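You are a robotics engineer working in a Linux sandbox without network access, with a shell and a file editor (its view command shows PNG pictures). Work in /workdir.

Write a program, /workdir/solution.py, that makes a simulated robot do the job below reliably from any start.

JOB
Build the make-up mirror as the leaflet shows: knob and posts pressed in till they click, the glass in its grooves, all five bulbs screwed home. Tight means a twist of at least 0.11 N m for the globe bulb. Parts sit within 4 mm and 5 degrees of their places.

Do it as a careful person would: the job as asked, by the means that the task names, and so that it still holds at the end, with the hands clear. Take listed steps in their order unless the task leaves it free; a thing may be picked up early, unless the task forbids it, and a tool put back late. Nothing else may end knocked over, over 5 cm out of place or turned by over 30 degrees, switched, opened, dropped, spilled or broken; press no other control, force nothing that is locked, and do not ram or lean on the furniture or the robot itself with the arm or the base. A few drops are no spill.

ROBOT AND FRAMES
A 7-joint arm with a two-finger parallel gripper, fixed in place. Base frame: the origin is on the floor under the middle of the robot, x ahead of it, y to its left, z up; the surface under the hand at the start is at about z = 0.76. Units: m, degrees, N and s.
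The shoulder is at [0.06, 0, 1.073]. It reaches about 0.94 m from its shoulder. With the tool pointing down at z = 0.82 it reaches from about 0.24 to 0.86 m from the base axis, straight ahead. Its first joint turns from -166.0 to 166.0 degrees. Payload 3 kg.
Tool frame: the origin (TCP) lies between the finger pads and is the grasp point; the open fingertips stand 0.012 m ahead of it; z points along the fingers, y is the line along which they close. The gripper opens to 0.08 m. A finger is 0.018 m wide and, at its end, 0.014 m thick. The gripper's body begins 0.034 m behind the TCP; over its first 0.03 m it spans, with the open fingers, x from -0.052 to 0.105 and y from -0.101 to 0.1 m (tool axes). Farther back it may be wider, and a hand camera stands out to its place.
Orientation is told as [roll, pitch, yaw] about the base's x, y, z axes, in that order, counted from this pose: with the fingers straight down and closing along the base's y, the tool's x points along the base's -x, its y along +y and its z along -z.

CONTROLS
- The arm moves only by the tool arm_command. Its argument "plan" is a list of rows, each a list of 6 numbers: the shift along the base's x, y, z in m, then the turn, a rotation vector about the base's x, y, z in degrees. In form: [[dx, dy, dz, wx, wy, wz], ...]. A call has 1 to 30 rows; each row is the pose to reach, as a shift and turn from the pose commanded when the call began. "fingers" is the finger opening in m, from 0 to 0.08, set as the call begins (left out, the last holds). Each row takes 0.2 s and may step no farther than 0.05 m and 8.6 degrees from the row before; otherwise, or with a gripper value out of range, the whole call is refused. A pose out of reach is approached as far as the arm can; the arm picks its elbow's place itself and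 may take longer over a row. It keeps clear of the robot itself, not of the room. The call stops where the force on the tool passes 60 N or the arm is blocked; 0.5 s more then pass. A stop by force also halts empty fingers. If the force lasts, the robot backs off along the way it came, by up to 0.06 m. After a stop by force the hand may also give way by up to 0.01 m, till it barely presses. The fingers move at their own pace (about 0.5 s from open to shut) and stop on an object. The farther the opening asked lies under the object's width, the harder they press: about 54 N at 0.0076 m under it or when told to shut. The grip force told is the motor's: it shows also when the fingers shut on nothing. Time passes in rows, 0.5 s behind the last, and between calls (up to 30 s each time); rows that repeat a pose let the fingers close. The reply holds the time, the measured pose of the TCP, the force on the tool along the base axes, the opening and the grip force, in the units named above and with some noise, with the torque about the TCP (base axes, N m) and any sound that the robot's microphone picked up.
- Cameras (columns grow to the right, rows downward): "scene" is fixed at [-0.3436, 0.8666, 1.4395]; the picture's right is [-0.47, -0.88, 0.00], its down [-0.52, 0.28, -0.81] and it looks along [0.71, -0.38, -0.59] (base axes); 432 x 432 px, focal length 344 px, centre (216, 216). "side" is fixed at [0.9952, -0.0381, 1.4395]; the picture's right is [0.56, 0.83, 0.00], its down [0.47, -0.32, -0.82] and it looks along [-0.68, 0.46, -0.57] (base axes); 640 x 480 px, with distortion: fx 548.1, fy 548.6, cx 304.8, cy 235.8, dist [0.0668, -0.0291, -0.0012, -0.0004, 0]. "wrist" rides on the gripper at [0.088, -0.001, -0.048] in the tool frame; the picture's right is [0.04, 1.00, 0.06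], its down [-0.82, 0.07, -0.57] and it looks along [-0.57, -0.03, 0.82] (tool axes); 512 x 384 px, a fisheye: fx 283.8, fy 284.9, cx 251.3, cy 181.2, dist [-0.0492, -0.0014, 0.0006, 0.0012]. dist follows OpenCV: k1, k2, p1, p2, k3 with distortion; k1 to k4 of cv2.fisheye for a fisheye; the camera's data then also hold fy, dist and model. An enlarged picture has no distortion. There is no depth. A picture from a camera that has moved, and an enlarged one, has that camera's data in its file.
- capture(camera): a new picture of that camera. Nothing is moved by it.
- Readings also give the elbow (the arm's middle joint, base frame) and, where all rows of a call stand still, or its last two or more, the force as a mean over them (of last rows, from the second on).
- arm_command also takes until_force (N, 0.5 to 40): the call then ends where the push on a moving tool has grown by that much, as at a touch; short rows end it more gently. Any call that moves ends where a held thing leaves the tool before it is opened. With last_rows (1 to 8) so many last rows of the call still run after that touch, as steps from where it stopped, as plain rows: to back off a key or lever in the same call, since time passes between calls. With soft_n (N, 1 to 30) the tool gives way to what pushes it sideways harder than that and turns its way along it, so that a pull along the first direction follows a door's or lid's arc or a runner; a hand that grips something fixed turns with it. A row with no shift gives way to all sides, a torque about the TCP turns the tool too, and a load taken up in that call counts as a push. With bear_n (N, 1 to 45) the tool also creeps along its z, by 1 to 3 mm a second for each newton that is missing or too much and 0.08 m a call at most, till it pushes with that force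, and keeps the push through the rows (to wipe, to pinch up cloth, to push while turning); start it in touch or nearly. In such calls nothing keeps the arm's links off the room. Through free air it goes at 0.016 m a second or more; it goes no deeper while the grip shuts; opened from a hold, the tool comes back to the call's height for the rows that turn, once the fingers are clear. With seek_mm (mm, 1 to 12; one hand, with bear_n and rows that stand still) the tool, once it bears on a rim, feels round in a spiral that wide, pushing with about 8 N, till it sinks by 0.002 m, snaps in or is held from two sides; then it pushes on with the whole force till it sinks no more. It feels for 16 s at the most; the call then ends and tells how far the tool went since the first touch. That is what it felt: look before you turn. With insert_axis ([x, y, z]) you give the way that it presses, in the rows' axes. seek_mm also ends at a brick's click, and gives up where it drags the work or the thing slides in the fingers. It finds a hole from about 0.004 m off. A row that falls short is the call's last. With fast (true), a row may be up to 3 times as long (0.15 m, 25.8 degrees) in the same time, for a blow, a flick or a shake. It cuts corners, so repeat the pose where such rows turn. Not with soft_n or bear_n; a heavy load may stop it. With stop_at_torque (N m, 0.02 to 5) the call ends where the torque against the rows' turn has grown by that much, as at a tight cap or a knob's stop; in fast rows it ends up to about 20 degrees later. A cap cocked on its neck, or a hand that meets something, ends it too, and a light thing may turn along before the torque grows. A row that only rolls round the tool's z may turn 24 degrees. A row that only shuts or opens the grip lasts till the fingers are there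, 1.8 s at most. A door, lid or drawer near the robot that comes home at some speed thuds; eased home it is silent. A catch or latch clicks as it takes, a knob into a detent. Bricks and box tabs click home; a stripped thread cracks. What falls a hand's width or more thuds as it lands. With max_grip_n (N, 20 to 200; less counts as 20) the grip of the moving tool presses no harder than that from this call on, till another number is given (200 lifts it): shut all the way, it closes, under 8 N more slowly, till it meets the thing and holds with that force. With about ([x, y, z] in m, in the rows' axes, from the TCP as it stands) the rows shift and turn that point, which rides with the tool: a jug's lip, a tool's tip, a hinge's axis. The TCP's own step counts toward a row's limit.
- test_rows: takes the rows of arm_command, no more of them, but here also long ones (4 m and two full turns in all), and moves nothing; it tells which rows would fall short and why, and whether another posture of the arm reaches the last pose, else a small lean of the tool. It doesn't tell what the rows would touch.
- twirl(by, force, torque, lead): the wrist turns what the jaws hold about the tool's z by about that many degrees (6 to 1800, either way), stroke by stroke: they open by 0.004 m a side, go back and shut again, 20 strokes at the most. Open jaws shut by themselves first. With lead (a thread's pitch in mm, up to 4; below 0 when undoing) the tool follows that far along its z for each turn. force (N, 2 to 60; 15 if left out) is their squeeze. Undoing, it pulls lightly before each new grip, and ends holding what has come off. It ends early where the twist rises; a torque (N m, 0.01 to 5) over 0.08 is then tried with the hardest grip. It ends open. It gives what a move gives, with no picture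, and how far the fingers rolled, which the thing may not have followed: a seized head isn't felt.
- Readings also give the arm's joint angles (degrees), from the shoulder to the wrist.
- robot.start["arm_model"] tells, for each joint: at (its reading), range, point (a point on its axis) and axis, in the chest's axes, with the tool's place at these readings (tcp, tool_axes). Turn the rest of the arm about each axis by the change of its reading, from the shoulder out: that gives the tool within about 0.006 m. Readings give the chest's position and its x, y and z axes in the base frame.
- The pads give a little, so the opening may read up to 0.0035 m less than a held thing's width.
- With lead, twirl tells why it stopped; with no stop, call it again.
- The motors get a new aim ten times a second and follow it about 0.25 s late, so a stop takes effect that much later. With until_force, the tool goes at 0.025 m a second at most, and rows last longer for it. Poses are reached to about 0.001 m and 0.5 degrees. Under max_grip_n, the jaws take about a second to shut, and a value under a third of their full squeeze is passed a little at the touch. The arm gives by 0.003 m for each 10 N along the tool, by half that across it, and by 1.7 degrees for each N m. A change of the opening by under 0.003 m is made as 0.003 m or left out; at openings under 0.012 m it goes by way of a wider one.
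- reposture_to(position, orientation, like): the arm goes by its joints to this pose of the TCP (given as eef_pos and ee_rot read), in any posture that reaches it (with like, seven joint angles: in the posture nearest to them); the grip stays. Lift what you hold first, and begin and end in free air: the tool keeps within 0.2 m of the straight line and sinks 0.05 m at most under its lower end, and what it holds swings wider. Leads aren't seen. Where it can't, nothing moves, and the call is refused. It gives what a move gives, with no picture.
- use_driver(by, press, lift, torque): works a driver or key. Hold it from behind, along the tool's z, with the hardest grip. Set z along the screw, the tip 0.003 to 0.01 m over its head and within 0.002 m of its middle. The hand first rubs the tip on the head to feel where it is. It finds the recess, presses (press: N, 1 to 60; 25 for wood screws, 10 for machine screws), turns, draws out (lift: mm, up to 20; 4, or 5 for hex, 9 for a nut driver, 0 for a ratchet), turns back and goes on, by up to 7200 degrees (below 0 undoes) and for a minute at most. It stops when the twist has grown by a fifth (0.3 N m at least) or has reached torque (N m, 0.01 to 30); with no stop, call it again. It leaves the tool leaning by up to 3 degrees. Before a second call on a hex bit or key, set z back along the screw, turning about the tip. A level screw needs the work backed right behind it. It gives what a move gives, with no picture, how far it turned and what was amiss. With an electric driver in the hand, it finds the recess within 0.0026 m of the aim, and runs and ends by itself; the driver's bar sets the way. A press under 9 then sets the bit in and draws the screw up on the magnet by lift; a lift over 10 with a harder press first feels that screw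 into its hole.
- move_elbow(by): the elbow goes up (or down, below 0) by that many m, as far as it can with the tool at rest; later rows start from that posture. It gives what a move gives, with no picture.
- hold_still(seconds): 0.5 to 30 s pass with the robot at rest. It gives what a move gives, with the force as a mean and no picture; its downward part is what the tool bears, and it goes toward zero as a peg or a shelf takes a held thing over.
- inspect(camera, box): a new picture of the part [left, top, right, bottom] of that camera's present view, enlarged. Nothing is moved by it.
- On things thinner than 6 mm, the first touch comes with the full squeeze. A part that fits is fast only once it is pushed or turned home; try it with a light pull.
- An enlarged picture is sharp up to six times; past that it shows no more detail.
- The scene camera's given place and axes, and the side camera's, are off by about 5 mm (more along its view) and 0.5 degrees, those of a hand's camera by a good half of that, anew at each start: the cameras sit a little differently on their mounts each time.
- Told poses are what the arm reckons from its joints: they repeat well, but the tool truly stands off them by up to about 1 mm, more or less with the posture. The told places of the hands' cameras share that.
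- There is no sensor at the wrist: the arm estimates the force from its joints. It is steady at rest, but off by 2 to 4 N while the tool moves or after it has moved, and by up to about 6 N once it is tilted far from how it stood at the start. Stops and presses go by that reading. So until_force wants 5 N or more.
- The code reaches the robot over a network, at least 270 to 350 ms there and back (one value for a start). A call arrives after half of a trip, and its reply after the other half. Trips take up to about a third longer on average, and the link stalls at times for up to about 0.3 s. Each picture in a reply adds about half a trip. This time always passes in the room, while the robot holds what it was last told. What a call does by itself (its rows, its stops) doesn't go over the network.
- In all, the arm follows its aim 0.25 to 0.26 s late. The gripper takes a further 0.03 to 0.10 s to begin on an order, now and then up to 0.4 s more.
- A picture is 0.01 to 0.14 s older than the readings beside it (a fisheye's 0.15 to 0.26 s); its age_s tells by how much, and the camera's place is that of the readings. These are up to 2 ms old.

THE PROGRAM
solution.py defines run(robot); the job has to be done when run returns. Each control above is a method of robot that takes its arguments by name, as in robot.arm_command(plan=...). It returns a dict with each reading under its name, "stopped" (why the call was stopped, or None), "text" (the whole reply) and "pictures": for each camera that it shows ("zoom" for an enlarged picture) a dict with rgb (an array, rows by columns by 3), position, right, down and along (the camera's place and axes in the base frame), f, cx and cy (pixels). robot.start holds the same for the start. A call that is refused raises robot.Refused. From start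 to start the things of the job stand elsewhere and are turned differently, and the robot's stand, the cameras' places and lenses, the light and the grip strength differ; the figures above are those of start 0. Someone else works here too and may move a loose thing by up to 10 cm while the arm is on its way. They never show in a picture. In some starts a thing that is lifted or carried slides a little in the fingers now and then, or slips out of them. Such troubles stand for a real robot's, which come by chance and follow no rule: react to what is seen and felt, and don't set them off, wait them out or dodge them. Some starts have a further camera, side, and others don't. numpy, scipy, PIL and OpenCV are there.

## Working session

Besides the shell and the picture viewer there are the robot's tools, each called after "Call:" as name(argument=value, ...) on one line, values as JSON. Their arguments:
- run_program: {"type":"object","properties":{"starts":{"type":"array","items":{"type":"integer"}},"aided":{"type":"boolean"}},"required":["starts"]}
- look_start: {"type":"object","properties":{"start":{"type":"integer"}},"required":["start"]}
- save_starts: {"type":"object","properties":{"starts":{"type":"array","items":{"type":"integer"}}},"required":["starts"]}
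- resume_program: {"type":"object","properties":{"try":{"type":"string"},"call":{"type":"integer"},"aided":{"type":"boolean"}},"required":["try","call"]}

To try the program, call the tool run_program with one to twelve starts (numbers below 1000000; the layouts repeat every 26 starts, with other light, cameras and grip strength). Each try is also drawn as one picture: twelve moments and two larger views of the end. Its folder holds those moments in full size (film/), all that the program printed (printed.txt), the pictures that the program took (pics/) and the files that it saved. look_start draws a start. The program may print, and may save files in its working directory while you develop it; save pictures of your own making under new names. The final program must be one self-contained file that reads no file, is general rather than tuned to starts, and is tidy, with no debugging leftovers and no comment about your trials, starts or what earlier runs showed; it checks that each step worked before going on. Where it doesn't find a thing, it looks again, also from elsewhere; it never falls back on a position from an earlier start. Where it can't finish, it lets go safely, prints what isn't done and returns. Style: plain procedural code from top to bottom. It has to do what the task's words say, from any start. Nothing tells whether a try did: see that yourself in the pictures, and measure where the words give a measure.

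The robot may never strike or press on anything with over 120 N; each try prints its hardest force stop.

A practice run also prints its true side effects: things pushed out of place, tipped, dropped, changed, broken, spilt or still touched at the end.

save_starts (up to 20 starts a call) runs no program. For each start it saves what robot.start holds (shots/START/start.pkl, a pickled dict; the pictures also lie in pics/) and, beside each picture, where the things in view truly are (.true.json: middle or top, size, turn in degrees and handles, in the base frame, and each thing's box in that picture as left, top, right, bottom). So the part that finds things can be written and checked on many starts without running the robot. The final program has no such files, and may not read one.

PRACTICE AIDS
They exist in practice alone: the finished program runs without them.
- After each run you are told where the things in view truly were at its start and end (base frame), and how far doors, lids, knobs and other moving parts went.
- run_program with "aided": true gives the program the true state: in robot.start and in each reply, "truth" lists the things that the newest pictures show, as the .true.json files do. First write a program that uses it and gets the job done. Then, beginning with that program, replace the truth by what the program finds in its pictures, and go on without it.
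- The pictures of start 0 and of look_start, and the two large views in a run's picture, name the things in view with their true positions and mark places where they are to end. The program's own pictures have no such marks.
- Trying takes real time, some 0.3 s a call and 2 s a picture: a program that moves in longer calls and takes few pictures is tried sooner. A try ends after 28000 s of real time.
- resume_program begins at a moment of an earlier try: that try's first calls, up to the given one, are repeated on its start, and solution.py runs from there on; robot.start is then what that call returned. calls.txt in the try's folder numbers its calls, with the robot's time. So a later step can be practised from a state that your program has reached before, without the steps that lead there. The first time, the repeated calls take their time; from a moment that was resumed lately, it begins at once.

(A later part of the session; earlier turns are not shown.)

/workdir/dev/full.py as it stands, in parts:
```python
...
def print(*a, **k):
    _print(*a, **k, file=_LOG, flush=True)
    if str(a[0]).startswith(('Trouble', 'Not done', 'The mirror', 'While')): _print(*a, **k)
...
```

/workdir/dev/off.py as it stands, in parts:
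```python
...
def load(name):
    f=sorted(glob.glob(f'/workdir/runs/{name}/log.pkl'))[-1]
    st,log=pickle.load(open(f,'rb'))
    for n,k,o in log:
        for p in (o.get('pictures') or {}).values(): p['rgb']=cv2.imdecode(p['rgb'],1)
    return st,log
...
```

```bash
cd /workdir; cat > tmp/t40.py <<'E'
import pickle,glob,numpy as np,sys
for r in sorted(sum((glob.glob('/workdir/runs/%s_*'%a) for a in sys.argv[1:]),[])):
    st,log=pickle.load(open(r+'/log.pkl','rb')); log=[l for l in log if 'refused' not in l[2]]
    known=[]; out=[]; tcp=np.array(st['eef_pos']); near=[]
    for i,(n,k,o) in enumerate([(0,0,st)]+log):
        if 'eef_pos' in o: tcp=np.array(o['eef_pos']); near.append(tcp)
        if 'left the tool' in str(o.get('stopped')): out.append('SLIP@%d'%i)
        for t in o.get('truth') or []:
            if 'centre' not in t: continue
            c=np.array(t['centre']); same=[q for q in known if q[0]==t['name']]
            if any(np.linalg.norm(q[1]-c)<.012 for q in same): continue
            lim={'globe bulb':5,'grooved post':2}.get(t['name'],1)
            if len(same)>=lim and min(np.linalg.norm(c-p) for p in near[-12:])>.1 and c[2]<.86 and t['name'].split()[-1] in('bulb','post','glass','rail','knob','base','board'):
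                out.append('%s@%d d%.0f'%(t['name'].split()[-1],i,1000*min(np.linalg.norm(q[1]-c) for q in same)))
            known.append((t['name'],c))
    print(r.split('/')[-1],out[:6],flush=True)
E
python tmp/t40.py 027 030 034 | grep -v '\[\]'; cat dev/slide.py | head -20; python dev/slide.py 2 $(cd runs; ls -d 034_*) | cut -c1-250
```

```text
027_start1 ['base@177 d16', 'knob@177 d17', 'post@177 d17']
027_start10 ['knob@400 d16', 'post@400 d22', 'post@445 d13', 'knob@493 d12', 'post@493 d14', 'post@493 d14']
027_start12 ['base@333 d20', 'glass@333 d20', 'knob@333 d24', 'post@333 d35', 'post@381 d17', 'knob@435 d14']
027_start4 ['post@627 d12', 'knob@702 d13']
027_start5 ['bulb@255 d15', 'base@278 d13', 'knob@278 d13', 'board@278 d14', 'glass@282 d12', 'post@324 d12']
027_start6 ['base@320 d20', 'knob@320 d21', 'post@320 d32', 'post@365 d18', 'bulb@365 d15', 'knob@411 d16']
027_start8 ['post@377 d22']
027_start9 ['post@309 d16', 'base@360 d13', 'glass@360 d14', 'knob@360 d15', 'post@360 d13', 'base@456 d21']
030_start10 ['glass@435 d13', 'knob@435 d13', 'post@435 d24', 'post@503 d15', 'post@579 d13', 'knob@652 d20']
030_start13 ['rail@207 d15', 'bulb@207 d15', 'bulb@207 d14', 'bulb@207 d18', 'bulb@208 d18', 'rail@230 d13']
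030_start9 ['glass@331 d13', 'post@331 d20', 'base@397 d15', 'knob@397 d19', 'post@397 d16', 'post@538 d25']
034_start13 ['bulb@213 d13', 'bulb@247 d15', 'bulb@247 d14']
034_start26 ['post@332 d14', 'glass@395 d13', 'knob@464 d13', 'post@464 d14', 'post@464 d17', 'post@531 d16']
034_start29 ['post@420 d13', 'post@489 d14']
034_start31 ['base@172 d19', 'glass@172 d13', 'knob@172 d19', 'post@172 d13', 'bulb@172 d17', 'board@172 d19']
034_start39 ['bulb@242 d14', 'SLIP@278', 'glass@508 d13', 'post@508 d20', 'knob@553 d12', 'base@576 d15']
034_start41 ['base@323 d13', 'knob@323 d13', 'post@323 d23', 'post@387 d13', 'post@524 d20', 'knob@599 d15']
034_start42 ['post@430 d13', 'post@666 d14']
# true position of the held thing in the tool frame over a run: python dev/slide.py RUN [min_change_mm]
import pickle,sys,numpy as np
from scipy.spatial.transform import Rotation as R
np.set_printoptions(precision=1,suppress=True,linewidth=200)
for run in sys.argv[2:]:
    st,log=pickle.load(open('/workdir/runs/'+run+'/log.pkl','rb')); last=None; held=False
    for i,(n,k,o) in enumerate(log):
        if 'eef_pos' in o:
            p=np.array(o['eef_pos']); A=R.from_euler('xyz',o['ee_rot'],degrees=True).as_matrix()@np.diag([-1,1,-1]); t=o['time_s']; w=o['width']
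            if 'fingers' in k: held=k['fingers']==0; last=None
            if o['stopped'] and 'asked' not in o['stopped']: print(run,i+1,'STOP',o['stopped'][:150],o.get('heard',''))
            elif o.get('heard') and 'snap' not in str(o['heard']): print(run,i+1,'HEARD',o['heard'])
        if held and 'eef_pos' in o:
            T=[u for u in o.get('truth') or [] if u['name'].split()[-1] in ('bulb','post','glass','rail','knob')]
            if not T: continue
            u=min(T,key=lambda u:np.linalg.norm(u['centre']-p)); v=(u['centre']-p)@A*1e3
            if np.linalg.norm(v)>95: continue
            if last is None: last=(v,t,i+1,u['name'])
            elif np.linalg.norm(v-last[0])>float(sys.argv[1]) and u['name']==last[3]:
                print(run,u['name'].split()[-1],'calls %d-%d t %.0f-%.0f'%(last[2],i+1,last[1],t),'moved',v-last[0],'w %.1f'%(w*1e3),'down',-A[2],n,len(k.get('plan',[])),k.get('until_force','')); last=(v,t,i+1,u['name'])
034_start13 192 STOP stopped in row 3: it sank and bears again, or is held from two sides; the commanded pose is now the measured one 
034_start13 glass calls 191-192 t 456-464 moved [-2.9  0.2 -0.2] w 3.6 down [-0.  0.  1.] arm_command 3 
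034_start13 post calls 212-213 t 501-508 moved [ 0.1  3.1 -0.4] w 19.0 down [0.  0.4 0.9] arm_command 30 
034_start13 post calls 214-215 t 509-516 moved [-0.4 -4.1  0.9] w 18.5 down [0. 0. 1.] arm_command 30 
034_start13 post calls 216-217 t 517-524 moved [-0.2  1.9 -0.6] w 18.6 down [0.  0.4 0.9] arm_command 30 
034_start13 post calls 220-221 t 533-540 moved [0.4 2.3 0.7] w 18.6 down [0.  0.4 0.9] arm_command 30 
034_start13 post calls 222-223 t 541-548 moved [-0.1 -2.1  0.3] w 18.5 down [0. 0. 1.] arm_command 30 
034_start13 post calls 226-227 t 557-564 moved [-0.8 -2.  -0. ] w 18.5 down [0. 0. 1.] arm_command 30 
034_start13 post calls 228-229 t 565-572 moved [ 0.7  3.1 -0.3] w 18.6 down [0.  0.4 0.9] arm_command 30 
034_start13 post calls 230-231 t 573-580 moved [-0.9 -2.5  1. ] w 18.5 down [0. 0. 1.] arm_command 30 
034_start13 post calls 248-249 t 614-621 moved [0.6 3.  0.2] w 18.5 down [0. 0. 1.] arm_command 30 
034_start13 post calls 250-251 t 623-630 moved [-1.1 -1.7 -0.2] w 18.6 down [ 0.  -0.4  0.9] arm_command 30 
034_start26 91 STOP stopped in row 3: it sank and bears again, or is held from two sides; the commanded pose is now the measured one 
034_start26 knob calls 106-108 t 242-246 moved [  0.7  -0.1 -38.5] w 0.0 down [-0. -0.  1.] arm_command 11 6
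034_start26 knob calls 117-118 t 262-264 moved [-0.4 -0.2 44.9] w 0.0 down [0. 0. 1.] arm_command 6 
034_start26 bulb calls 479-480 t 1359-1364 moved [-0.9  0.5  3. ] w 32.5 down [-0.3  0.2  0.9] arm_command 18 8
034_start28 knob calls 105-107 t 231-235 moved [ -0.5   0.3 -39.2] w 0.0 down [-0. -0.  1.] arm_command 11 6
034_start28 knob calls 117-118 t 253-255 moved [ 0.5 -0.1 42.3] w 0.0 down [-0. -0.  1.] arm_command 6 
034_start30 knob calls 142-144 t 292-296 moved [ -0.6   1.1 -39. ] w 0.0 down [-0. -0.  1.] arm_command 11 6
034_start30 knob calls 152-153 t 310-312 moved [ 0.1 -1.2 42.3] w 0.0 down [ 0. -0.  1.] arm_command 6 
034_start31 post calls 163-164 t 342-349 moved [ 8.7  0.5 -0.6] w 22.4 down [ 0.5 -0.   0.9] arm_command 30 
034_start31 post calls 165-166 t 350-357 moved [-7.6 -0.3  1. ] w 22.3 down [ 0.1 -0.   1. ] arm_command 30 
034_start31 post calls 167-168 t 358-365 moved [ 7.6  0.4 -1.1] w 22.4 down [ 0.5 -0.   0.9] arm_command 30 
034_start31 post calls 169-170 t 366-373 moved [-8.7  0.   2.4] w 22.4 down [ 0.1 -0.   1. ] arm_command 30 
034_start31 post calls 171-172 t 374-381 moved [13.3  0.3 -1.1] w 22.4 down [0.5 0.  0.9] arm_command 30 
034_start31 post calls 173-174 t 382-389 moved [-10.5   0.    3.8] w 22.4 down [ 0.1 -0.   1. ] arm_command 30 
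034_start31 post calls 175-176 t 390-396 moved [10.3 -0.5 -0.7] w 22.4 down [ 0.5 -0.   0.9] arm_command 30 
034_start31 post calls 177-178 t 398-404 moved [-10.1   0.1   2.9] w 22.3 down [ 0.1 -0.   1. ] arm_command 30 
034_start31 post calls 179-180 t 405-412 moved [11.2  0.3 -1.2] w 22.4 down [ 0.5 -0.   0.9] arm_command 30 
034_start31 post calls 181-182 t 413-420 moved [-10.4  -1.1   2.9] w 22.2 down [ 0.1 -0.   1. ] arm_command 30 
034_start31 post calls 197-198 t 448-455 moved [ 3.8 -0.2 -1.1] w 22.4 down [ 0.4 -0.   0.9] arm_command 30 
034_start31 post calls 199-200 t 456-463 moved [-5.8  0.   1.3] w 22.4 down [ 0.1 -0.   1. ] arm_command 30 
034_start31 post calls 201-202 t 464-471 moved [10.1  1.3 -0.8] w 22.4 down [ 0.4 -0.   0.9] arm_command 30 
034_start31 post calls 203-204 t 472-479 moved [-8.8 -0.8  2.3] w 22.3 down [ 0.1 -0.   1. ] arm_command 30 
034_start31 post calls 205-206 t 480-487 moved [ 5.1  0.8 -0.4] w 22.4 down [ 0.4 -0.   0.9] arm_command 30 
034_start31 bulb calls 421-422 t 913-916 moved [-0.8 -0.5  2.5] w 32.8 down [-0.  0.  1.] arm_command 12 
034_start31 bulb calls 553-554 t 1346-1351 moved [-1.5 -0.2  1.5] w 32.9 down [-0.3  0.2  0.9] arm_command 3 
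034_start37 145 STOP stopped in row 3: it sank and bears again, or is held from two sides; the commanded pose is now the measured one 
034_start37 knob calls 158-159 t 327-328 moved [-2.1 -0.7 -0.9] w 0.0 down [ 0. -0.  1.] arm_command 3 
034_start37 knob calls 160-162 t 330-334 moved [  0.1  -0.1 -39.4] w 0.0 down [-0. -0.  1.] arm_command 11 6
034_start37 knob calls 168-169 t 344-347 moved [ 0.4 -0.4 42.4] w 0.0 down [-0. -0.  1.] arm_command 6 
034_start39 knob calls 105-107 t 245-249 moved [  0.6  -0.6 -38.4] w 0.0 down [-0. -0.  1.] arm_command 11 6
034_start39 knob calls 114-115 t 261-264 moved [ 0.4 -0.5 41.9] w 0.0 down [-0.  0.  1.] arm_command 6 
034_start39 205 STOP stopped in row 3: it sank and bears again, or is held from two sides; the commanded pose is now the measured one 
034_start39 post calls 227-228 t 494-500 moved [1.2 1.8 0.7] w 18.2 down [0.  0.3 0.9] arm_command 30 
034_start39 278 STOP stopped in row 1: the held thing left the tool; the commanded pose is now the measured one 
034_start39 post calls 340-341 t 787-791 moved [-0.2 -0.   6.3] w 18.6 down [-0.  0.  1.] arm_command 18 8
034_start41 bulb calls 273-274 t 600-604 moved [ 0.4 -0.2  2.4] w 32.0 down [-0.  0.  1.] arm_command 15 
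034_start42 99 STOP stopped in row 3: it sank and bears again, or is held from two sides; the commanded pose is now the measured one 
034_start42 knob calls 113-115 t 254-258 moved [ -0.5   0.3 -39.8] w 0.0 down [-0.  0.  1.] arm_command 11 6
034_start42 knob calls 121-122 t 268-270 moved [ 0.2 -0.5 42.3] w 0.0 down [-0.  0.  1.] arm_command 6 
```

```bash
cd /workdir && sed -n 1,149p src/d_parts.py; cat src/e_fit.py
```

```text
# ------------------------------------------------------------------ drawings of the parts
# A drawing lists the edges that show from an eye's place: rows of a point and a direction.

BOARD = np.array([387.5, 151.0, 6.0])      # half length, half width, height
BASE = np.array([122.7, 51.0, 28.7])
POST = np.array([9.5, 11.45, 155.0])
GLASS = np.array([84.85, 1.9, 120.0])
RAIL = np.array([130.2, 19.86, 21.3])
KNOB = np.array([12.3, 12.3, 18.3])
HOLES = np.array([[-89.7, 20.9, BASE[2]], [89.7, 20.9, BASE[2]]])
SHAFT = np.array([0, -30.1, BASE[2] + 11.45])
SOCKETS = np.array([[56.56 * k, 0, 36.2] for k in range(-2, 3)])
GLOBE = 16.95                              # its radius; a bulb is drawn round its middle
THREAD, PITCH = 5.9, 2.6                   # how far a bulb sinks as it is screwed in, and in one turn
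SEATS = {'knob': [[*SHAFT[:2], BASE[2]]], 'post': HOLES - 20.7 * EZ, 'glass': [HOLES.mean(0)],
         'rail': [[0, 20.9, 151.9]], 'bulb': SOCKETS + [0, 20.9, 151.9 + 30.5]}  # on the base
HOLDERS = ([([x, y, 7.2], [15, 15, 7.2]) for x, y in ((180, 0), (255, 0), (331, 0), (255, 81), (331, 81))]
           + [([x, 81, 6], [19, 21, 6]) for x in (-175, 175)]
           + [([x, -38, 11], [7.5, 12.5, 11]) for x in (-331, -218)])  # on the board: middle, half sizes
CLIPS = np.array([-274.3, -38, 0])         # the middle between the two that are for the glass


def line(start, end, spacing):
    start, way = np.array(start, float), np.subtract(end, start)
    count = max(2, round(length(way) / spacing))
    shares = (np.arange(count)[:, None] + 0.5) / count
    return np.hstack([start + shares * way, np.tile(unit(way), (count, 1))])


def rectangle(middle, half_x, half_y, spacing, inset=0.5):
    sides = [(half_y * EY, (half_x - inset) * EX), (half_x * EX, (half_y - inset) * EY)]
    return np.vstack([line(middle + sign * out - along, middle + sign * out + along, spacing)
                      for out, along in sides for sign in (-1, 1)])


def ring(middle, radius, count, axis=EZ):
    first = unit(np.cross(axis, [0.6, 0.8, 0.013]))
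    angles = np.arange(count)[:, None] * 2 * np.pi / count
    out = np.cos(angles) * first + np.sin(angles) * np.cross(axis, first)
    return np.hstack([middle + radius * out, np.cross(axis, out)])


def ball(eye, middle, radius, count):
    share = min(radius / length(eye - middle), 0.9)
    return ring(middle + (eye - middle) * share ** 2, radius * np.sqrt(1 - share ** 2), count,
                unit(eye - middle))


def drum(eye, foot, foot_radius, height, top_radius, count):
    """The outline of an upright cylinder or cone."""
    side, top = unit(np.cross(EZ, eye - foot + 1e-6)), foot + height * EZ
    edges = [line(foot + sign * foot_radius * side, top + sign * top_radius * side, 1.5)
             for sign in (-1, 1)]
    for middle, radius, end in ((foot, foot_radius, -1), (top, top_radius, 1)):
        rim = ring(middle, radius, count)
        near = ((rim[:, :3] - middle) * (eye - rim[:, :3])).sum(1) > 0
        edges.append(rim[near != (end * (eye - middle)[2] > 0)])
    return np.vstack(edges)


def block(eye, size, rounding, spacing):
    """The outline of a block with rounded edges."""
    edges = rectangle(0 * EZ, size[0] - rounding, size[1] - rounding, spacing, 3)
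    out = np.abs(edges[:, [4, 3, 5]]) * np.sign(edges[:, :3])
    near = ((eye - edges[:, :3]) * out).sum(1) > rounding
    edges[:, 2] = np.where(near, rounding, size[2] - rounding)
    grazed = unit(np.cross(edges[:, 3:], edges[:, :3] - eye))
    edges[:, :3] += rounding * grazed * np.sign((grazed * out).sum(1, keepdims=True))
    return edges


def board_edges(eye):
    return rectangle(-1.3 * EZ, *BOARD[:2], 8, 25)


def base_edges(eye):
    holes = [rectangle(hole - deep * EZ, 10.88 - less, 12.8 - less, 2)
             for hole in HOLES for deep, less in ((0, 0), (1.33, 1.14))]
    return np.vstack([block(eye, BASE, 3.5, 4), *holes, ring(SHAFT, 1.9, 8),
                      ring(SHAFT - 1.13 * EZ, 2.8, 12)])


def clips_edges(eye):
    return np.vstack([rectangle(middle, 7.05, 4.7, 1.5, 1)
                      for middle in grid([-56.55, 56.55], [-7.65, 7.65], [22]).reshape(-1, 3)])


def knob_edges(eye):
    body = drum(eye, 0 * EZ, 12.1, 16.2, 12.1, 40)
    from_above = eye[2] > 1.7 * length(eye[:2])
    return np.vstack([ring(KNOB[2] * EZ, 10.85, 40), body[from_above | (body[:, 2] < 16)]])


def post_edges(eye):
    half_x, half_y, top = POST
    edges = [rectangle(np.array([0, sign * 7.14, top - deep]), half_x - less, 4.31 - less, 1.5)
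             for sign in (-1, 1) for deep, less in ((0, 1.6), (2.63, 0))]
    for x, y in grid([-half_x, half_x], [-half_y, -2.83, 2.83, half_y]).reshape(-1, 2):
        if (eye[0] - x) * x > 0 or (abs(y) == half_y and (eye[1] - y) * y > 0):
            edges.append(line([x, y, 24], [x, y, top - 3], 6))
    return np.vstack(edges)


def held_post_edges(eye):
    foot = np.vstack([rectangle(sign * 7.14 * EY, POST[0], 4.31, 0.7, 1) for sign in (-1, 1)])
    outer = np.sign(foot[:, :2]) * (np.abs(foot[:, :2]) > POST[:2] - 0.1)
    return np.vstack([post_edges(eye), foot[outer @ eye[:2] > 20]])


def glass_edges(eye):
    half_x, half_y, top = GLASS
    near_x, near_y = np.sign(eye[:2]) * GLASS[:2]
    if abs(eye[1]) < 10 and length(eye) < 400:  # edge on: its three corners, and both sides of its bevels
        edges = [line([x * 0.998, -1.2, z], [x * 0.998, 1.2, z], 0.15)
                 for x, z in ((near_x, 0.2), (near_x, top - 0.2), (-near_x, top - 0.2))]
        for y, less in ((-1.83, 0.3), (-1.5, 0), (1.5, 0), (1.83, 0.3)):
            corner = [near_x * (1 - less / half_x), y, top - less]
            edges += [line([-near_x, y, corner[2]], corner, 6), line([corner[0], y, 0], corner, 6)]
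        return np.vstack(edges)
    edges = [rectangle(top * EZ, half_x, half_y, 4), line([-half_x, near_y, 0], [half_x, near_y, 0], 6)]
    for x, y in grid([-half_x, half_x], [-half_y, half_y]).reshape(-1, 2):
        if (eye[0] - x) * x > 0 or y == near_y:
            edges.append(line([x, y, 0], [x, y, top], 4))
    return np.vstack(edges)


def rail_edges(eye):
    edges = [block(eye, RAIL, 2.9, 4)]
    for socket in SOCKETS:
        steep = unit(eye - socket)[2]
        if steep > 0.25:
            edges += [ring(socket - deep * EZ, radius, 20)
                      for deep, radius in ((0, 10.83), (0, 7.6), (1.05, 6.74))]
        if steep < 0.6:
            edges.append(drum(eye, socket - 14.9 * EZ, 10.83, 14.9, 10.83, 20))
    return np.vstack(edges)


def globe_edges(eye):
    return ball(eye, 0 * EZ, GLOBE - 0.1, 60)


def bulb_edges(eye):
    globe, tip, rim = globe_edges(eye), ball(eye, -32.2 * EZ, 6.07, 32), ring(-24.8 * EZ, 9.0, 48)
    neck, cap = drum(eye, -24.8 * EZ, 9.0, 10.5, 9.96, 4), drum(eye, -33 * EZ, 6.0, 8, 6.0, 4)
    side, slope = unit(np.cross(EZ, eye)), (eye[2] + 24.8) / length(eye[:2])
    bare = cap[:, 2] < -24.8 - 6.7 * slope
    clear = (rim[:, :2] @ eye[:2] > 0) | ((slope < -0.05) & (np.abs(rim[:, :3] @ side) > 6.6))
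    stem = np.vstack([neck[neck[:, 5] > 0.5], rim[clear], cap[bare & (cap[:, 5] > 0.5)], tip[tip[:, 2] < -32.2]])
# ------------------------------------------------------------------ fitting drawings to pictures

def edges_in(view, drawing, pose, screens):
    edges = drawing((eye_of(view)[0] - pose[0]) @ pose[1] / (KIT['scale'] * MM))
    points, ways = on_part(pose, edges[:, :3]), edges[:, 3:] @ pose[1].T
    seen = in_sight(view, points, screens)
    return points[seen], ways[seen]


def search_edges(view, points, ways, reach):
    """Looks across each edge, reach mm to either side, for the nearest clear one in the picture.

    Gives the directions of the search, the offsets found and a pixel's size in mm, and how
    clear each find is, from 0 to 1.
    """
    sides = unit(np.cross(ways, points - eye_of(view)[0]))
    pixels = project(view, points)
    along = unit(project(view, points + 0.1 * MM * ways) - pixels)
    across = along[:, ::-1] * [-1, 1]
    gain = ((project(view, points + MM * sides) - pixels) * across).sum(1)
    span = np.maximum(reach * np.abs(gain), 2.0)
    count = int(min(50, np.ceil(2 * np.median(span))))
    shares = np.linspace(-1, 1, 2 * count + 1)
    spots = pixels[:, None] + (shares * span[:, None])[..., None] * across[:, None]
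    stride = np.maximum(0.8, span / count)[:, None]
    step = sum(sign * sample(view['tone'], spots + (stride * (sign * across + k * along))[:, None],
                             cv2.INTER_CUBIC) for sign in (-1, 1) for k in (-2, 0, 2))
    step = np.linalg.norm(step, axis=2) / 3
    before, here, after = step[:, :-2], step[:, 1:-1], step[:, 2:]
    merit = ((here >= before) & (here > after)) * here / (here + 1) * np.exp(-shares[1:-1] ** 2)
    best = np.arange(len(points)), merit.argmax(1)
    finer = 0.5 * (before - after)[best] / np.minimum((before + after - 2 * here)[best], -1e-6)
    offsets = (shares[1:-1][best[1]] + np.clip(finer, -1, 1) / count) * span / gain
    return sides, offsets, 1 / np.abs(gain), (merit[best] > 0) * np.clip((here[best] - 0.25) / 0.6, 0, 1)


def fit(views, drawing, pose, play, reaches=(3, 2, 1.5, 1, 0.7, 0.5), pivot=None, screens=(),
        calibrate=False):
    """Moves a drawing onto its edges in the pictures. Gives its pose and the share that matches.

    play tells how far it may shift (mm) and turn (degrees) along the pivot's axes. With
    calibrate, the kit's size and the error of the camera's mount are found as well.
    """
    centre, axes = pivot or (pose[0], LEVEL)
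    play = np.r_[play, calibrate * np.array([0.03, 3, 3, 3, 0.3, 0.3, 0.3])] + 1e-9
    moved = np.r_[np.zeros(7), calibrate * ARM['mount']] / play
    match = 0.0
    for reach in reaches:
        rows = []
        for view in views:
            points, ways = edges_in(view, drawing, pose, screens)
            if len(points) < 8:
                continue
            sides, offsets, grain, clear = search_edges(view, points, ways, reach)
            eye, eye_axes = eye_of(view)
            rows.append(np.c_[sides @ axes, np.radians(np.cross(points - centre, sides)) @ axes / MM,
                              (sides * (points - pose[0])).sum(1) / MM, -sides @ eye_axes,
                              -np.radians(np.cross(points - eye, sides)) @ eye_axes / MM,
                              offsets, grain, clear])
        if not rows:
            return pose, 0.0
        rows = np.vstack(rows)
        effect, (offsets, grain, clear) = rows[:, :13] * play, rows[:, 13:].T
        change = np.zeros(13)
        for _ in range(6):
            miss = (effect @ change - offsets) / (0.3 * np.maximum(reach, 1.5 * grain))
            weighted = effect.T * clear / (1 + miss ** 2) / (0.25 + grain ** 2)
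            change = np.linalg.solve(weighted @ effect + np.eye(13), weighted @ offsets - moved)
        match = np.mean(clear * np.exp(-((effect @ change - offsets) / (0.3 + 0.6 * grain)) ** 2))
        moved += change
        change *= play
        spin = turn(axes @ change[3:6])
        pose = centre + spin @ (pose[0] - centre) + axes @ change[:3] * MM, spin @ pose[1]
        centre = centre + axes @ change[:3] * MM
        KIT['scale'] *= 1 + change[6]
        ARM['mount'] = ARM['mount'] + change[7:]
    return pose, float(match)


def best_of(finds):
    return max(finds, key=lambda found: found[1])


def ranked(views, drawing, finds, screens):
    """The finds by how many edges match beyond chance, so that none wins by hiding its edges."""
    counts = [sum(len(edges_in(view, drawing, pose, screens)[0]) for view in views) for pose, _ in finds]
    return [finds[k] for k in np.argsort([(0.35 - found[1]) * count for found, count in zip(finds, counts)])]
```

Call:
run_program(starts=[20,21,22,23,24,25,45], aided=false)

```text
start 20: the program ran to its end; ended at 1805 s after 655 calls; force stops 0; side effects: none; picture: runs/035_start20/film.png
truly, at the start (base frame, m): mirror base middle [0.265, 0.535, 0.779], turned -46.0 degrees; mirror glass middle [0.009, 0.663, 0.819], turned -77.0 degrees; bulb rail middle [0.339, 0.256, 0.777], turned -46.0 degrees; dimmer knob middle [0.105, 0.574, 0.769], turned 57.0 degrees; grooved post middle [0.168, 0.681, 0.836], turned 134.0 degrees; grooved post middle [0.407, 0.434, 0.836], turned 134.0 degrees; globe bulb middle [0.48, 0.176, 0.768], turned -118.0 degrees; globe bulb middle [0.136, 0.474, 0.773], turned -126.0 degrees; globe bulb middle [0.179, 0.396, 0.773], turned 175.0 degrees; globe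 bulb middle [0.58, 0.388, 0.768], turned -85.0 degrees; globe bulb middle [0.49, 0.548, 0.768], turned -97.0 degrees; teal work board middle [0.231, 0.502, 0.768], turned -46.0 degrees
truly, at the end (base frame, m): mirror base middle [0.266, 0.538, 0.779], turned -68.0 degrees; mirror glass middle [0.286, 0.547, 0.847], turned 112.0 degrees; bulb rail middle [0.285, 0.545, 0.926], turned 112.0 degrees; dimmer knob middle [0.239, 0.527, 0.797], turned 93.0 degrees; grooved post middle [0.252, 0.628, 0.844], turned 112.0 degrees; grooved post middle [0.319, 0.464, 0.844], turned 112.0 degrees; globe bulb middle [0.327, 0.442, 0.958], turned 7.0 degrees; globe bulb middle [0.243, 0.649, 0.958], turned 36.0 degrees; globe bulb middle [0.264, 0.597, 0.958], turned -38.0 degrees; globe bulb middle [0.306, 0.494, 0.958], turned 30.0 degrees; globe bulb middle [0.285, 0.545, 0.958], turned 179.0 degrees; teal work board middle [0.231, 0.502, 0.768], turned -46.0 degrees
truly, parts that move: upper vanity chest drawer slides from 0 (shut) to 150 (open) mm: 0 at the start, 0 to 0 on the way, 0 at the end; swing mirror turns from -15 (shut) to 18 (open) degrees: 0 at the start, 0 to 0 on the way, 0 at the end; lower vanity chest drawer slides from 0 (shut) to 150 (open) mm: 0 at the start, 0 to 0 on the way, 0 at the end
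The mirror is built.

start 21: the program ran to its end; ended at 1936 s after 622 calls; force stops 0; side effects: none; picture: runs/035_start21/film.png
truly, at the start (base frame, m): mirror base middle [0.247, 0.663, 0.791], turned -43.0 degrees; mirror glass middle [0.008, 0.761, 0.83], turned 45.0 degrees; bulb rail middle [0.336, 0.39, 0.789], turned -43.0 degrees; dimmer knob middle [0.114, 0.619, 0.78], turned -55.0 degrees; grooved post middle [0.142, 0.802, 0.848], turned 137.0 degrees; grooved post middle [0.394, 0.57, 0.848], turned 137.0 degrees; globe bulb middle [0.453, 0.408, 0.801], turned -43.0 degrees; globe bulb middle [0.323, 0.223, 0.779], turned 37.0 degrees; globe bulb middle [0.232, 0.564, 0.785], turned 54.0 degrees; globe bulb middle [0.623, 0.473, 0.779], turned 104.0 degrees; globe bulb middle [0.514, 0.505, 0.789], turned 47.0 degrees; face wash tube cap middle [0.607, 0.383, 0.796], turned 135.0 degrees; face wash tube middle [0.662, 0.436, 0.781], turned 135.0 degrees; teal work board middle [0.215, 0.628, 0.78], turned -43.0 degrees
truly, at the end (base frame, m): mirror base middle [0.247, 0.663, 0.791], turned -42.0 degrees; mirror glass middle [0.261, 0.678, 0.858], turned -42.0 degrees; bulb rail middle [0.26, 0.677, 0.937], turned 138.0 degrees; dimmer knob middle [0.227, 0.64, 0.808], turned -39.0 degrees; grooved post middle [0.195, 0.736, 0.855], turned 138.0 degrees; grooved post middle [0.326, 0.619, 0.855], turned 138.0 degrees; globe bulb middle [0.178, 0.751, 0.969], turned -146.0 degrees; globe bulb middle [0.26, 0.677, 0.969], turned -78.0 degrees; globe bulb middle [0.219, 0.714, 0.969], turned 46.0 degrees; globe bulb middle [0.343, 0.603, 0.969], turned -54.0 degrees; globe bulb middle [0.302, 0.64, 0.969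], turned 163.0 degrees; face wash tube cap middle [0.614, 0.374, 0.796], turned 134.0 degrees; face wash tube middle [0.669, 0.427, 0.781], turned 134.0 degrees
truly, parts that move: upper vanity chest drawer slides from 0 (shut) to 150 (open) mm: 0 at the start, 0 to 0 on the way, 0 at the end; lower vanity chest drawer slides from 0 (shut) to 150 (open) mm: 0 at the start, 0 to 0 on the way, 0 at the end; swing mirror turns from -15 (shut) to 18 (open) degrees: 0 at the start, 0 to 0 on the way, 0 at the end
Trouble: the fingers met something beside the bulb
The mirror is built.

start 22: the program ran to its end; ended at 909 s after 435 calls; force stops 0; side effects: none; picture: runs/035_start22/film.png
truly, at the start (base frame, m): mirror base middle [0.36, 0.662, 0.777], turned -51.0 degrees; mirror glass middle [0.094, 0.832, 0.818], turned 37.0 degrees; bulb rail middle [0.41, 0.367, 0.775], turned -51.0 degrees; dimmer knob middle [0.18, 0.682, 0.766], turned -34.0 degrees; grooved post middle [0.273, 0.822, 0.836], turned 129.0 degrees; grooved post middle [0.497, 0.544, 0.836], turned 129.0 degrees; globe bulb middle [0.613, 0.312, 0.765], turned 171.0 degrees; globe bulb middle [0.485, 0.429, 0.788], turned -51.0 degrees; globe bulb middle [0.2, 0.536, 0.769], turned -155.0 degrees; globe bulb middle [0.648, 0.539, 0.765], turned 118.0 degrees; globe bulb middle [0.617, 0.515, 0.767], turned -146.0 degrees; face wash tube cap middle [0.666, 0.326, 0.783], turned 127.0 degrees
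truly, at the end (base frame, m): mirror base middle [0.359, 0.662, 0.777], turned -51.0 degrees; mirror glass middle [0.376, 0.674, 0.847], turned -51.0 degrees; bulb rail middle [0.376, 0.675, 0.929], turned 129.0 degrees; dimmer knob middle [0.335, 0.642, 0.795], turned -3.0 degrees; grooved post middle [0.318, 0.746, 0.844], turned 130.0 degrees; grooved post middle [0.434, 0.604, 0.844], turned 129.0 degrees; globe bulb middle [0.613, 0.312, 0.765], turned 171.0 degrees; globe bulb middle [0.303, 0.765, 0.969], turned 77.0 degrees; globe bulb middle [0.2, 0.536, 0.769], turned -155.0 degrees; globe bulb middle [0.648, 0.539, 0.765], turned 120.0 degrees; globe bulb middle [0.617, 0.515, 0.767], turned -145.0 degrees; face wash tube cap middle [0.666, 0.326, 0.783], turned 127.0 degrees
truly, parts that move: upper vanity chest drawer slides from 0 (shut) to 150 (open) mm: 0 at the start, 0 to 0 on the way, 0 at the end; swing mirror turns from -15 (shut) to 18 (open) degrees: 0 at the start, 0 to 0 on the way, 0 at the end; lower vanity chest drawer slides from 0 (shut) to 150 (open) mm: 0 at the start, 0 to 0 on the way, 0 at the end
Trouble: there is no room over the bulb
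Trouble: there is no room over the bulb
Trouble: there is no room over the bulb
Trouble: there is no room over the bulb
Trouble: there is no room over the bulb
Trouble: there is no room over the bulb
Not done: bulb 1, bulb 2, bulb 3, bulb 4, bulb 5

start 23: the program ran to its end; ended at 1879 s after 641 calls; force stops 0; side effects: none; picture: runs/035_start23/film.png
truly, at the start (base frame, m): mirror base middle [0.231, 0.614, 0.782], turned -41.0 degrees; mirror glass middle [-0.051, 0.713, 0.823], turned -179.0 degrees; bulb rail middle [0.332, 0.335, 0.78], turned -41.0 degrees; dimmer knob middle [0.176, 0.511, 0.771], turned 96.0 degrees; grooved post middle [0.119, 0.755, 0.84], turned 139.0 degrees; grooved post middle [0.386, 0.523, 0.84], turned -41.0 degrees; globe bulb middle [0.432, 0.221, 0.77], turned -58.0 degrees; globe bulb middle [0.415, 0.344, 0.776], turned -82.0 degrees; globe bulb middle [0.088, 0.55, 0.776], turned -43.0 degrees; globe bulb middle [0.479, 0.437, 0.781], turned 148.0 degrees; globe bulb middle [0.437, 0.603, 0.772], turned 160.0 degrees; teal work board middle [0.2, 0.577, 0.771], turned -41.0 degrees
truly, at the end (base frame, m): mirror base middle [0.232, 0.614, 0.782], turned -41.0 degrees; mirror glass middle [0.245, 0.63, 0.851], turned -41.0 degrees; bulb rail middle [0.245, 0.629, 0.933], turned 139.0 degrees; dimmer knob middle [0.211, 0.591, 0.8], turned 129.0 degrees; grooved post middle [0.177, 0.689, 0.848], turned 139.0 degrees; grooved post middle [0.314, 0.57, 0.848], turned 139.0 degrees; globe bulb middle [0.245, 0.629, 0.966], turned 34.0 degrees; globe bulb middle [0.289, 0.591, 0.966], turned 74.0 degrees; globe bulb middle [0.159, 0.704, 0.966], turned 97.0 degrees; globe bulb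 middle [0.332, 0.553, 0.966], turned 140.0 degrees; globe bulb middle [0.202, 0.666, 0.966], turned 83.0 degrees; teal work board middle [0.2, 0.577, 0.771], turned -41.0 degrees
truly, parts that move: upper vanity chest drawer slides from 0 (shut) to 150 (open) mm: 0 at the start, 0 to 0 on the way, 0 at the end; lower vanity chest drawer slides from 0 (shut) to 150 (open) mm: 0 at the start, 0 to 0 on the way, 0 at the end; swing mirror turns from -15 (shut) to 18 (open) degrees: 0 at the start, 0 to 0 on the way, 0 at the end
The mirror is built.

start 24: the program ran to its end; ended at 1960 s after 707 calls; force stops 0; side effects: none; picture: runs/035_start24/film.png
truly, at the start (base frame, m): mirror base middle [0.317, 0.552, 0.792], turned -47.0 degrees; mirror glass middle [0.065, 0.687, 0.833], turned 30.0 degrees; bulb rail middle [0.387, 0.261, 0.79], turned -47.0 degrees; dimmer knob middle [0.19, 0.53, 0.781], turned 127.0 degrees; grooved post middle [0.22, 0.705, 0.851], turned 133.0 degrees; grooved post middle [0.462, 0.443, 0.851], turned -53.0 degrees; globe bulb middle [0.53, 0.234, 0.786], turned 25.0 degrees; globe bulb middle [0.457, 0.328, 0.803], turned -47.0 degrees; globe bulb middle [0.229, 0.407, 0.786], turned -62.0 degrees; globe bulb middle [0.635, 0.342, 0.786], turned -71.0 degrees; globe bulb middle [0.587, 0.446, 0.782], turned -132.0 degrees; face wash tube cap middle [0.65, 0.239, 0.8], turned 131.0 degrees; face wash tube middle [0.715, 0.296, 0.784], turned 131.0 degrees
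truly, at the end (base frame, m): mirror base middle [0.322, 0.552, 0.792], turned -47.0 degrees; mirror glass middle [0.337, 0.568, 0.862], turned -47.0 degrees; bulb rail middle [0.337, 0.567, 0.945], turned 133.0 degrees; dimmer knob middle [0.299, 0.531, 0.81], turned 144.0 degrees; grooved post middle [0.274, 0.634, 0.859], turned 133.0 degrees; grooved post middle [0.4, 0.5, 0.859], turned 133.0 degrees; globe bulb middle [0.416, 0.482, 0.977], turned 6.0 degrees; globe bulb middle [0.259, 0.651, 0.977], turned 118.0 degrees; globe bulb middle [0.298, 0.609, 0.977], turned -41.0 degrees; globe bulb middle [0.337, 0.567, 0.977], turned -51.0 degrees; globe bulb middle [0.377, 0.524, 0.977], turned 41.0 degrees; face wash tube cap middle [0.65, 0.239, 0.8], turned 131.0 degrees
truly, parts that move: upper vanity chest drawer slides from 0 (shut) to 150 (open) mm: 0 at the start, 0 to 0 on the way, 0 at the end; lower vanity chest drawer slides from 0 (shut) to 150 (open) mm: 0 at the start, 0 to 0 on the way, 0 at the end; swing mirror turns from -15 (shut) to 18 (open) degrees: 0 at the start, 0 to 0 on the way, 0 at the end
Trouble: the arm was stopped on its way
The mirror is built.

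start 25: the program ran to its end; ended at 1828 s after 659 calls; force stops 0; side effects: none; picture: runs/035_start25/film.png
truly, at the start (base frame, m): mirror base middle [0.428, 0.583, 0.778], turned -50.0 degrees; mirror glass middle [0.162, 0.75, 0.819], turned -25.0 degrees; bulb rail middle [0.484, 0.29, 0.776], turned -50.0 degrees; dimmer knob middle [0.127, 0.699, 0.767], turned 175.0 degrees; grooved post middle [0.338, 0.74, 0.837], turned 124.0 degrees; grooved post middle [0.567, 0.468, 0.837], turned 128.0 degrees; globe bulb middle [0.553, 0.282, 0.772], turned -139.0 degrees; globe bulb middle [0.285, 0.433, 0.768], turned 121.0 degrees; globe bulb middle [0.507, 0.412, 0.789], turned -50.0 degrees; globe bulb middle [0.756, 0.392, 0.766], turned -33.0 degrees; globe bulb middle [0.669, 0.48, 0.766], turned 136.0 degrees; teal work board middle [0.39, 0.552, 0.767], turned -50.0 degrees
truly, at the end (base frame, m): mirror base middle [0.43, 0.588, 0.778], turned -58.0 degrees; mirror glass middle [0.448, 0.6, 0.848], turned -58.0 degrees; bulb rail middle [0.448, 0.598, 0.93], turned 122.0 degrees; dimmer knob middle [0.404, 0.571, 0.796], turned -177.0 degrees; grooved post middle [0.399, 0.676, 0.844], turned 122.0 degrees; grooved post middle [0.496, 0.521, 0.844], turned 122.0 degrees; globe bulb middle [0.417, 0.647, 0.963], turned 81.0 degrees; globe bulb middle [0.448, 0.598, 0.963], turned 115.0 degrees; globe bulb middle [0.386, 0.696, 0.963], turned 113.0 degrees; globe bulb middle [0.478, 0.549, 0.963], turned 75.0 degrees; globe bulb middle [0.509, 0.5, 0.963], turned 103.0 degrees; teal work board middle [0.39, 0.552, 0.767], turned -50.0 degrees
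truly, parts that move: upper vanity chest drawer slides from 0 (shut) to 150 (open) mm: 0 at the start, 0 to 0 on the way, 0 at the end; lower vanity chest drawer slides from 0 (shut) to 150 (open) mm: 0 at the start, 0 to 0 on the way, 0 at the end; swing mirror turns from -15 (shut) to 18 (open) degrees: 0 at the start, 0 to 0 on the way, 0 at the end
Trouble: the fingers met something beside the bulb
The mirror is built.

start 45: the program ran to its end; ended at 1731 s after 631 calls; force stops 0; side effects: none; picture: runs/035_start45/film.png
truly, at the start (base frame, m): mirror base middle [0.368, 0.643, 0.794], turned -39.0 degrees; mirror glass middle [0.104, 0.75, 0.835], turned -73.0 degrees; bulb rail middle [0.481, 0.364, 0.792], turned -39.0 degrees; dimmer knob middle [0.055, 0.695, 0.782], turned -156.0 degrees; grooved post middle [0.249, 0.78, 0.853], turned -39.0 degrees; grooved post middle [0.529, 0.556, 0.853], turned -36.0 degrees; globe bulb middle [0.691, 0.289, 0.781], turned 177.0 degrees; globe bulb middle [0.575, 0.366, 0.787], turned -45.0 degrees; globe bulb middle [0.199, 0.595, 0.787], turned 26.0 degrees; globe bulb middle [0.708, 0.474, 0.787], turned 137.0 degrees; globe bulb middle [0.628, 0.559, 0.787], turned 40.0 degrees; teal work board middle [0.338, 0.604, 0.782], turned -39.0 degrees
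truly, at the end (base frame, m): mirror base middle [0.369, 0.644, 0.794], turned -40.0 degrees; mirror glass middle [0.382, 0.661, 0.864], turned -39.0 degrees; bulb rail middle [0.383, 0.66, 0.947], turned 140.0 degrees; dimmer knob middle [0.35, 0.62, 0.812], turned -83.0 degrees; grooved post middle [0.312, 0.719, 0.86], turned -39.0 degrees; grooved post middle [0.454, 0.602, 0.86], turned -40.0 degrees; globe bulb middle [0.428, 0.623, 0.98], turned -65.0 degrees; globe bulb middle [0.472, 0.585, 0.98], turned 158.0 degrees; globe bulb middle [0.294, 0.735, 0.98], turned 132.0 degrees; globe bulb middle [0.383, 0.66, 0.98], turned 130.0 degrees; globe bulb middle [0.339, 0.697, 0.98], turned 158.0 degrees
truly, parts that move: upper vanity chest drawer slides from 0 (shut) to 150 (open) mm: 0 at the start, 0 to 0 on the way, 0 at the end; lower vanity chest drawer slides from 0 (shut) to 150 (open) mm: 0 at the start, 0 to 0 on the way, 0 at the end; swing mirror turns from -15 (shut) to 18 (open) degrees: 0 at the start, 0 to 0 on the way, 0 at the end
The mirror is built.
```

```bash
cd /workdir; for s in 21 24 25; do echo "--- $s"; grep -B5 -A4 '^Trouble' runs/035_start$s/dev.txt | cut -c1-150; done; echo "--- 22"; grep -B8 -A2 -m1 '^Trouble' runs/035_start22/dev.txt | cut -c1-150
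```

```text
--- 21
== bulb 5 fast: call 474, t 1379, real 1919
   grasp bulb 3 5.2 (416.3 122.5 11.7 | 0.0 0.0 76.4)
   locate bulb 3 (416.1 122.7 12.2 | -70.3 16.3 84.7) change (-0.4 0.3 0.3 | -0.6 2.2 7.8) 0.84
   grasp bulb 3 5.0 (416.1 122.7 12.2 | -9.7 2.3 77.0)
   locate bulb 3 (416.0 123.1 12.1 | -69.2 16.3 84.6) change (0.2 0.1 0.3 | 0.1 -1.0 -0.0) 0.90
Trouble: the fingers met something beside the bulb
== TROUBLE: call 484, t 1407, real 1945
   grasp bulb 4 11.3 (301.6 69.1 17.6 | -6.0 -8.0 142.9)
   locate bulb 4 (316.3 75.2 17.9 | -52.1 -51.7 132.6) change (-0.5 -13.7 -8.1 | 7.6 -17.2 -4.4) 0.89
   grasp bulb 4 6.4 (316.3 75.2 17.9 | -14.2 -14.1 134.7)
--- 24
   locate post 1 (172.9 28.4 0.3 | 0.3 0.2 -5.8) change (-0.8 0.7 0.4 | 0.2 0.2 -0.4) 0.86
   grasp post 1 1.2 (173.3 27.8 141.3 | 0.3 0.2 84.2)
   locate post 1 (173.0 28.4 0.3 | 0.3 0.2 -5.7) change (0.0 -0.1 -0.1 | 0.0 0.0 0.1) 0.72
   gripped 19.3 of 19.3 off [-0.67 -0.12 -0.26] [ 0.5 -0.3  0.4]
== post 1 held: call 165, t 373, real 785
Trouble: the arm was stopped on its way
== TROUBLE: call 166, t 374, real 787
   mirror (0.4 0.4 0.0 | -0.0 -0.0 -0.1) 0.61
g0.75 /0.32 r0.58 /0.48 p0.68 /0.30 b0.82 b0.74 b0.72 b0.68 b0.67 /0.36 == survey: call 216, t 447, real 907
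   grasp post 1 1.2 (172.3 27.5 141.2 | -0.0 0.0 -89.8)
--- 25
== bulb 2 fast: call 418, t 1030, real 1531
   grasp bulb 5 5.7 (238.7 122.1 11.4 | -2.7 19.8 7.7)
   locate bulb 5 (239.1 121.8 12.4 | -6.9 69.6 6.5) change (-0.9 -0.3 0.6 | 1.9 -1.4 0.0) 0.94
   grasp bulb 5 5.4 (239.1 121.8 12.4 | -2.0 19.9 5.7)
   locate bulb 5 (238.9 122.4 11.6 | -8.9 71.2 7.6) change (0.7 0.6 -0.4 | -1.4 1.8 0.2) 0.90
Trouble: the fingers met something beside the bulb
== TROUBLE: call 428, t 1059, real 1556
   grasp bulb 3 7.1 (28.0 -213.5 14.2 | 20.0 1.1 -86.8)
   travel: share 0.98 ends 22.6 18.1, 5 stops
   locate bulb 3 (26.9 -213.3 12.4 | 80.3 0.1 -87.1) change (-0.9 -1.1 0.9 | 3.0 -2.0 -0.1) 0.91
--- 22
   locate bulb 2 (254.3 -49.1 41.0 | 0.0 -0.1 52.4) change (-0.7 1.0 -1.1 | -0.9 -0.6 -0.1) 0.84
   gripped 33.3 of 34.1 off [-0.53 -0.41  0.17] [-0.5  0.8  2.1]
== bulb 2 held: call 279, t 624, real 1070
   seat: rail (-0.3 0.3 0.2 | 0.0 -0.0 -0.1) 0.88
   in hand bulb 2 (-0.6 0.1 -0.3 | 0.4 1.0 -0.4) 0.87 
   rail (0.2 -0.1 -0.1 | 0.0 -0.0 -0.0) 0.86
   felt (0, 0) (0.3 0.0 0.4 | 0.0 -0.2 0.0) [-0.6  1.5  1.8]
   seat: rail (-0.2 -0.2 0.4 | 0.0 0.0 0.1) 0.89
Trouble: there is no room over the bulb
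== TROUBLE: call 299, t 653, real 1108
   seat: rail (-0.1 -0.0 0.3 | 0.0 0.0 0.0) 0.88
```

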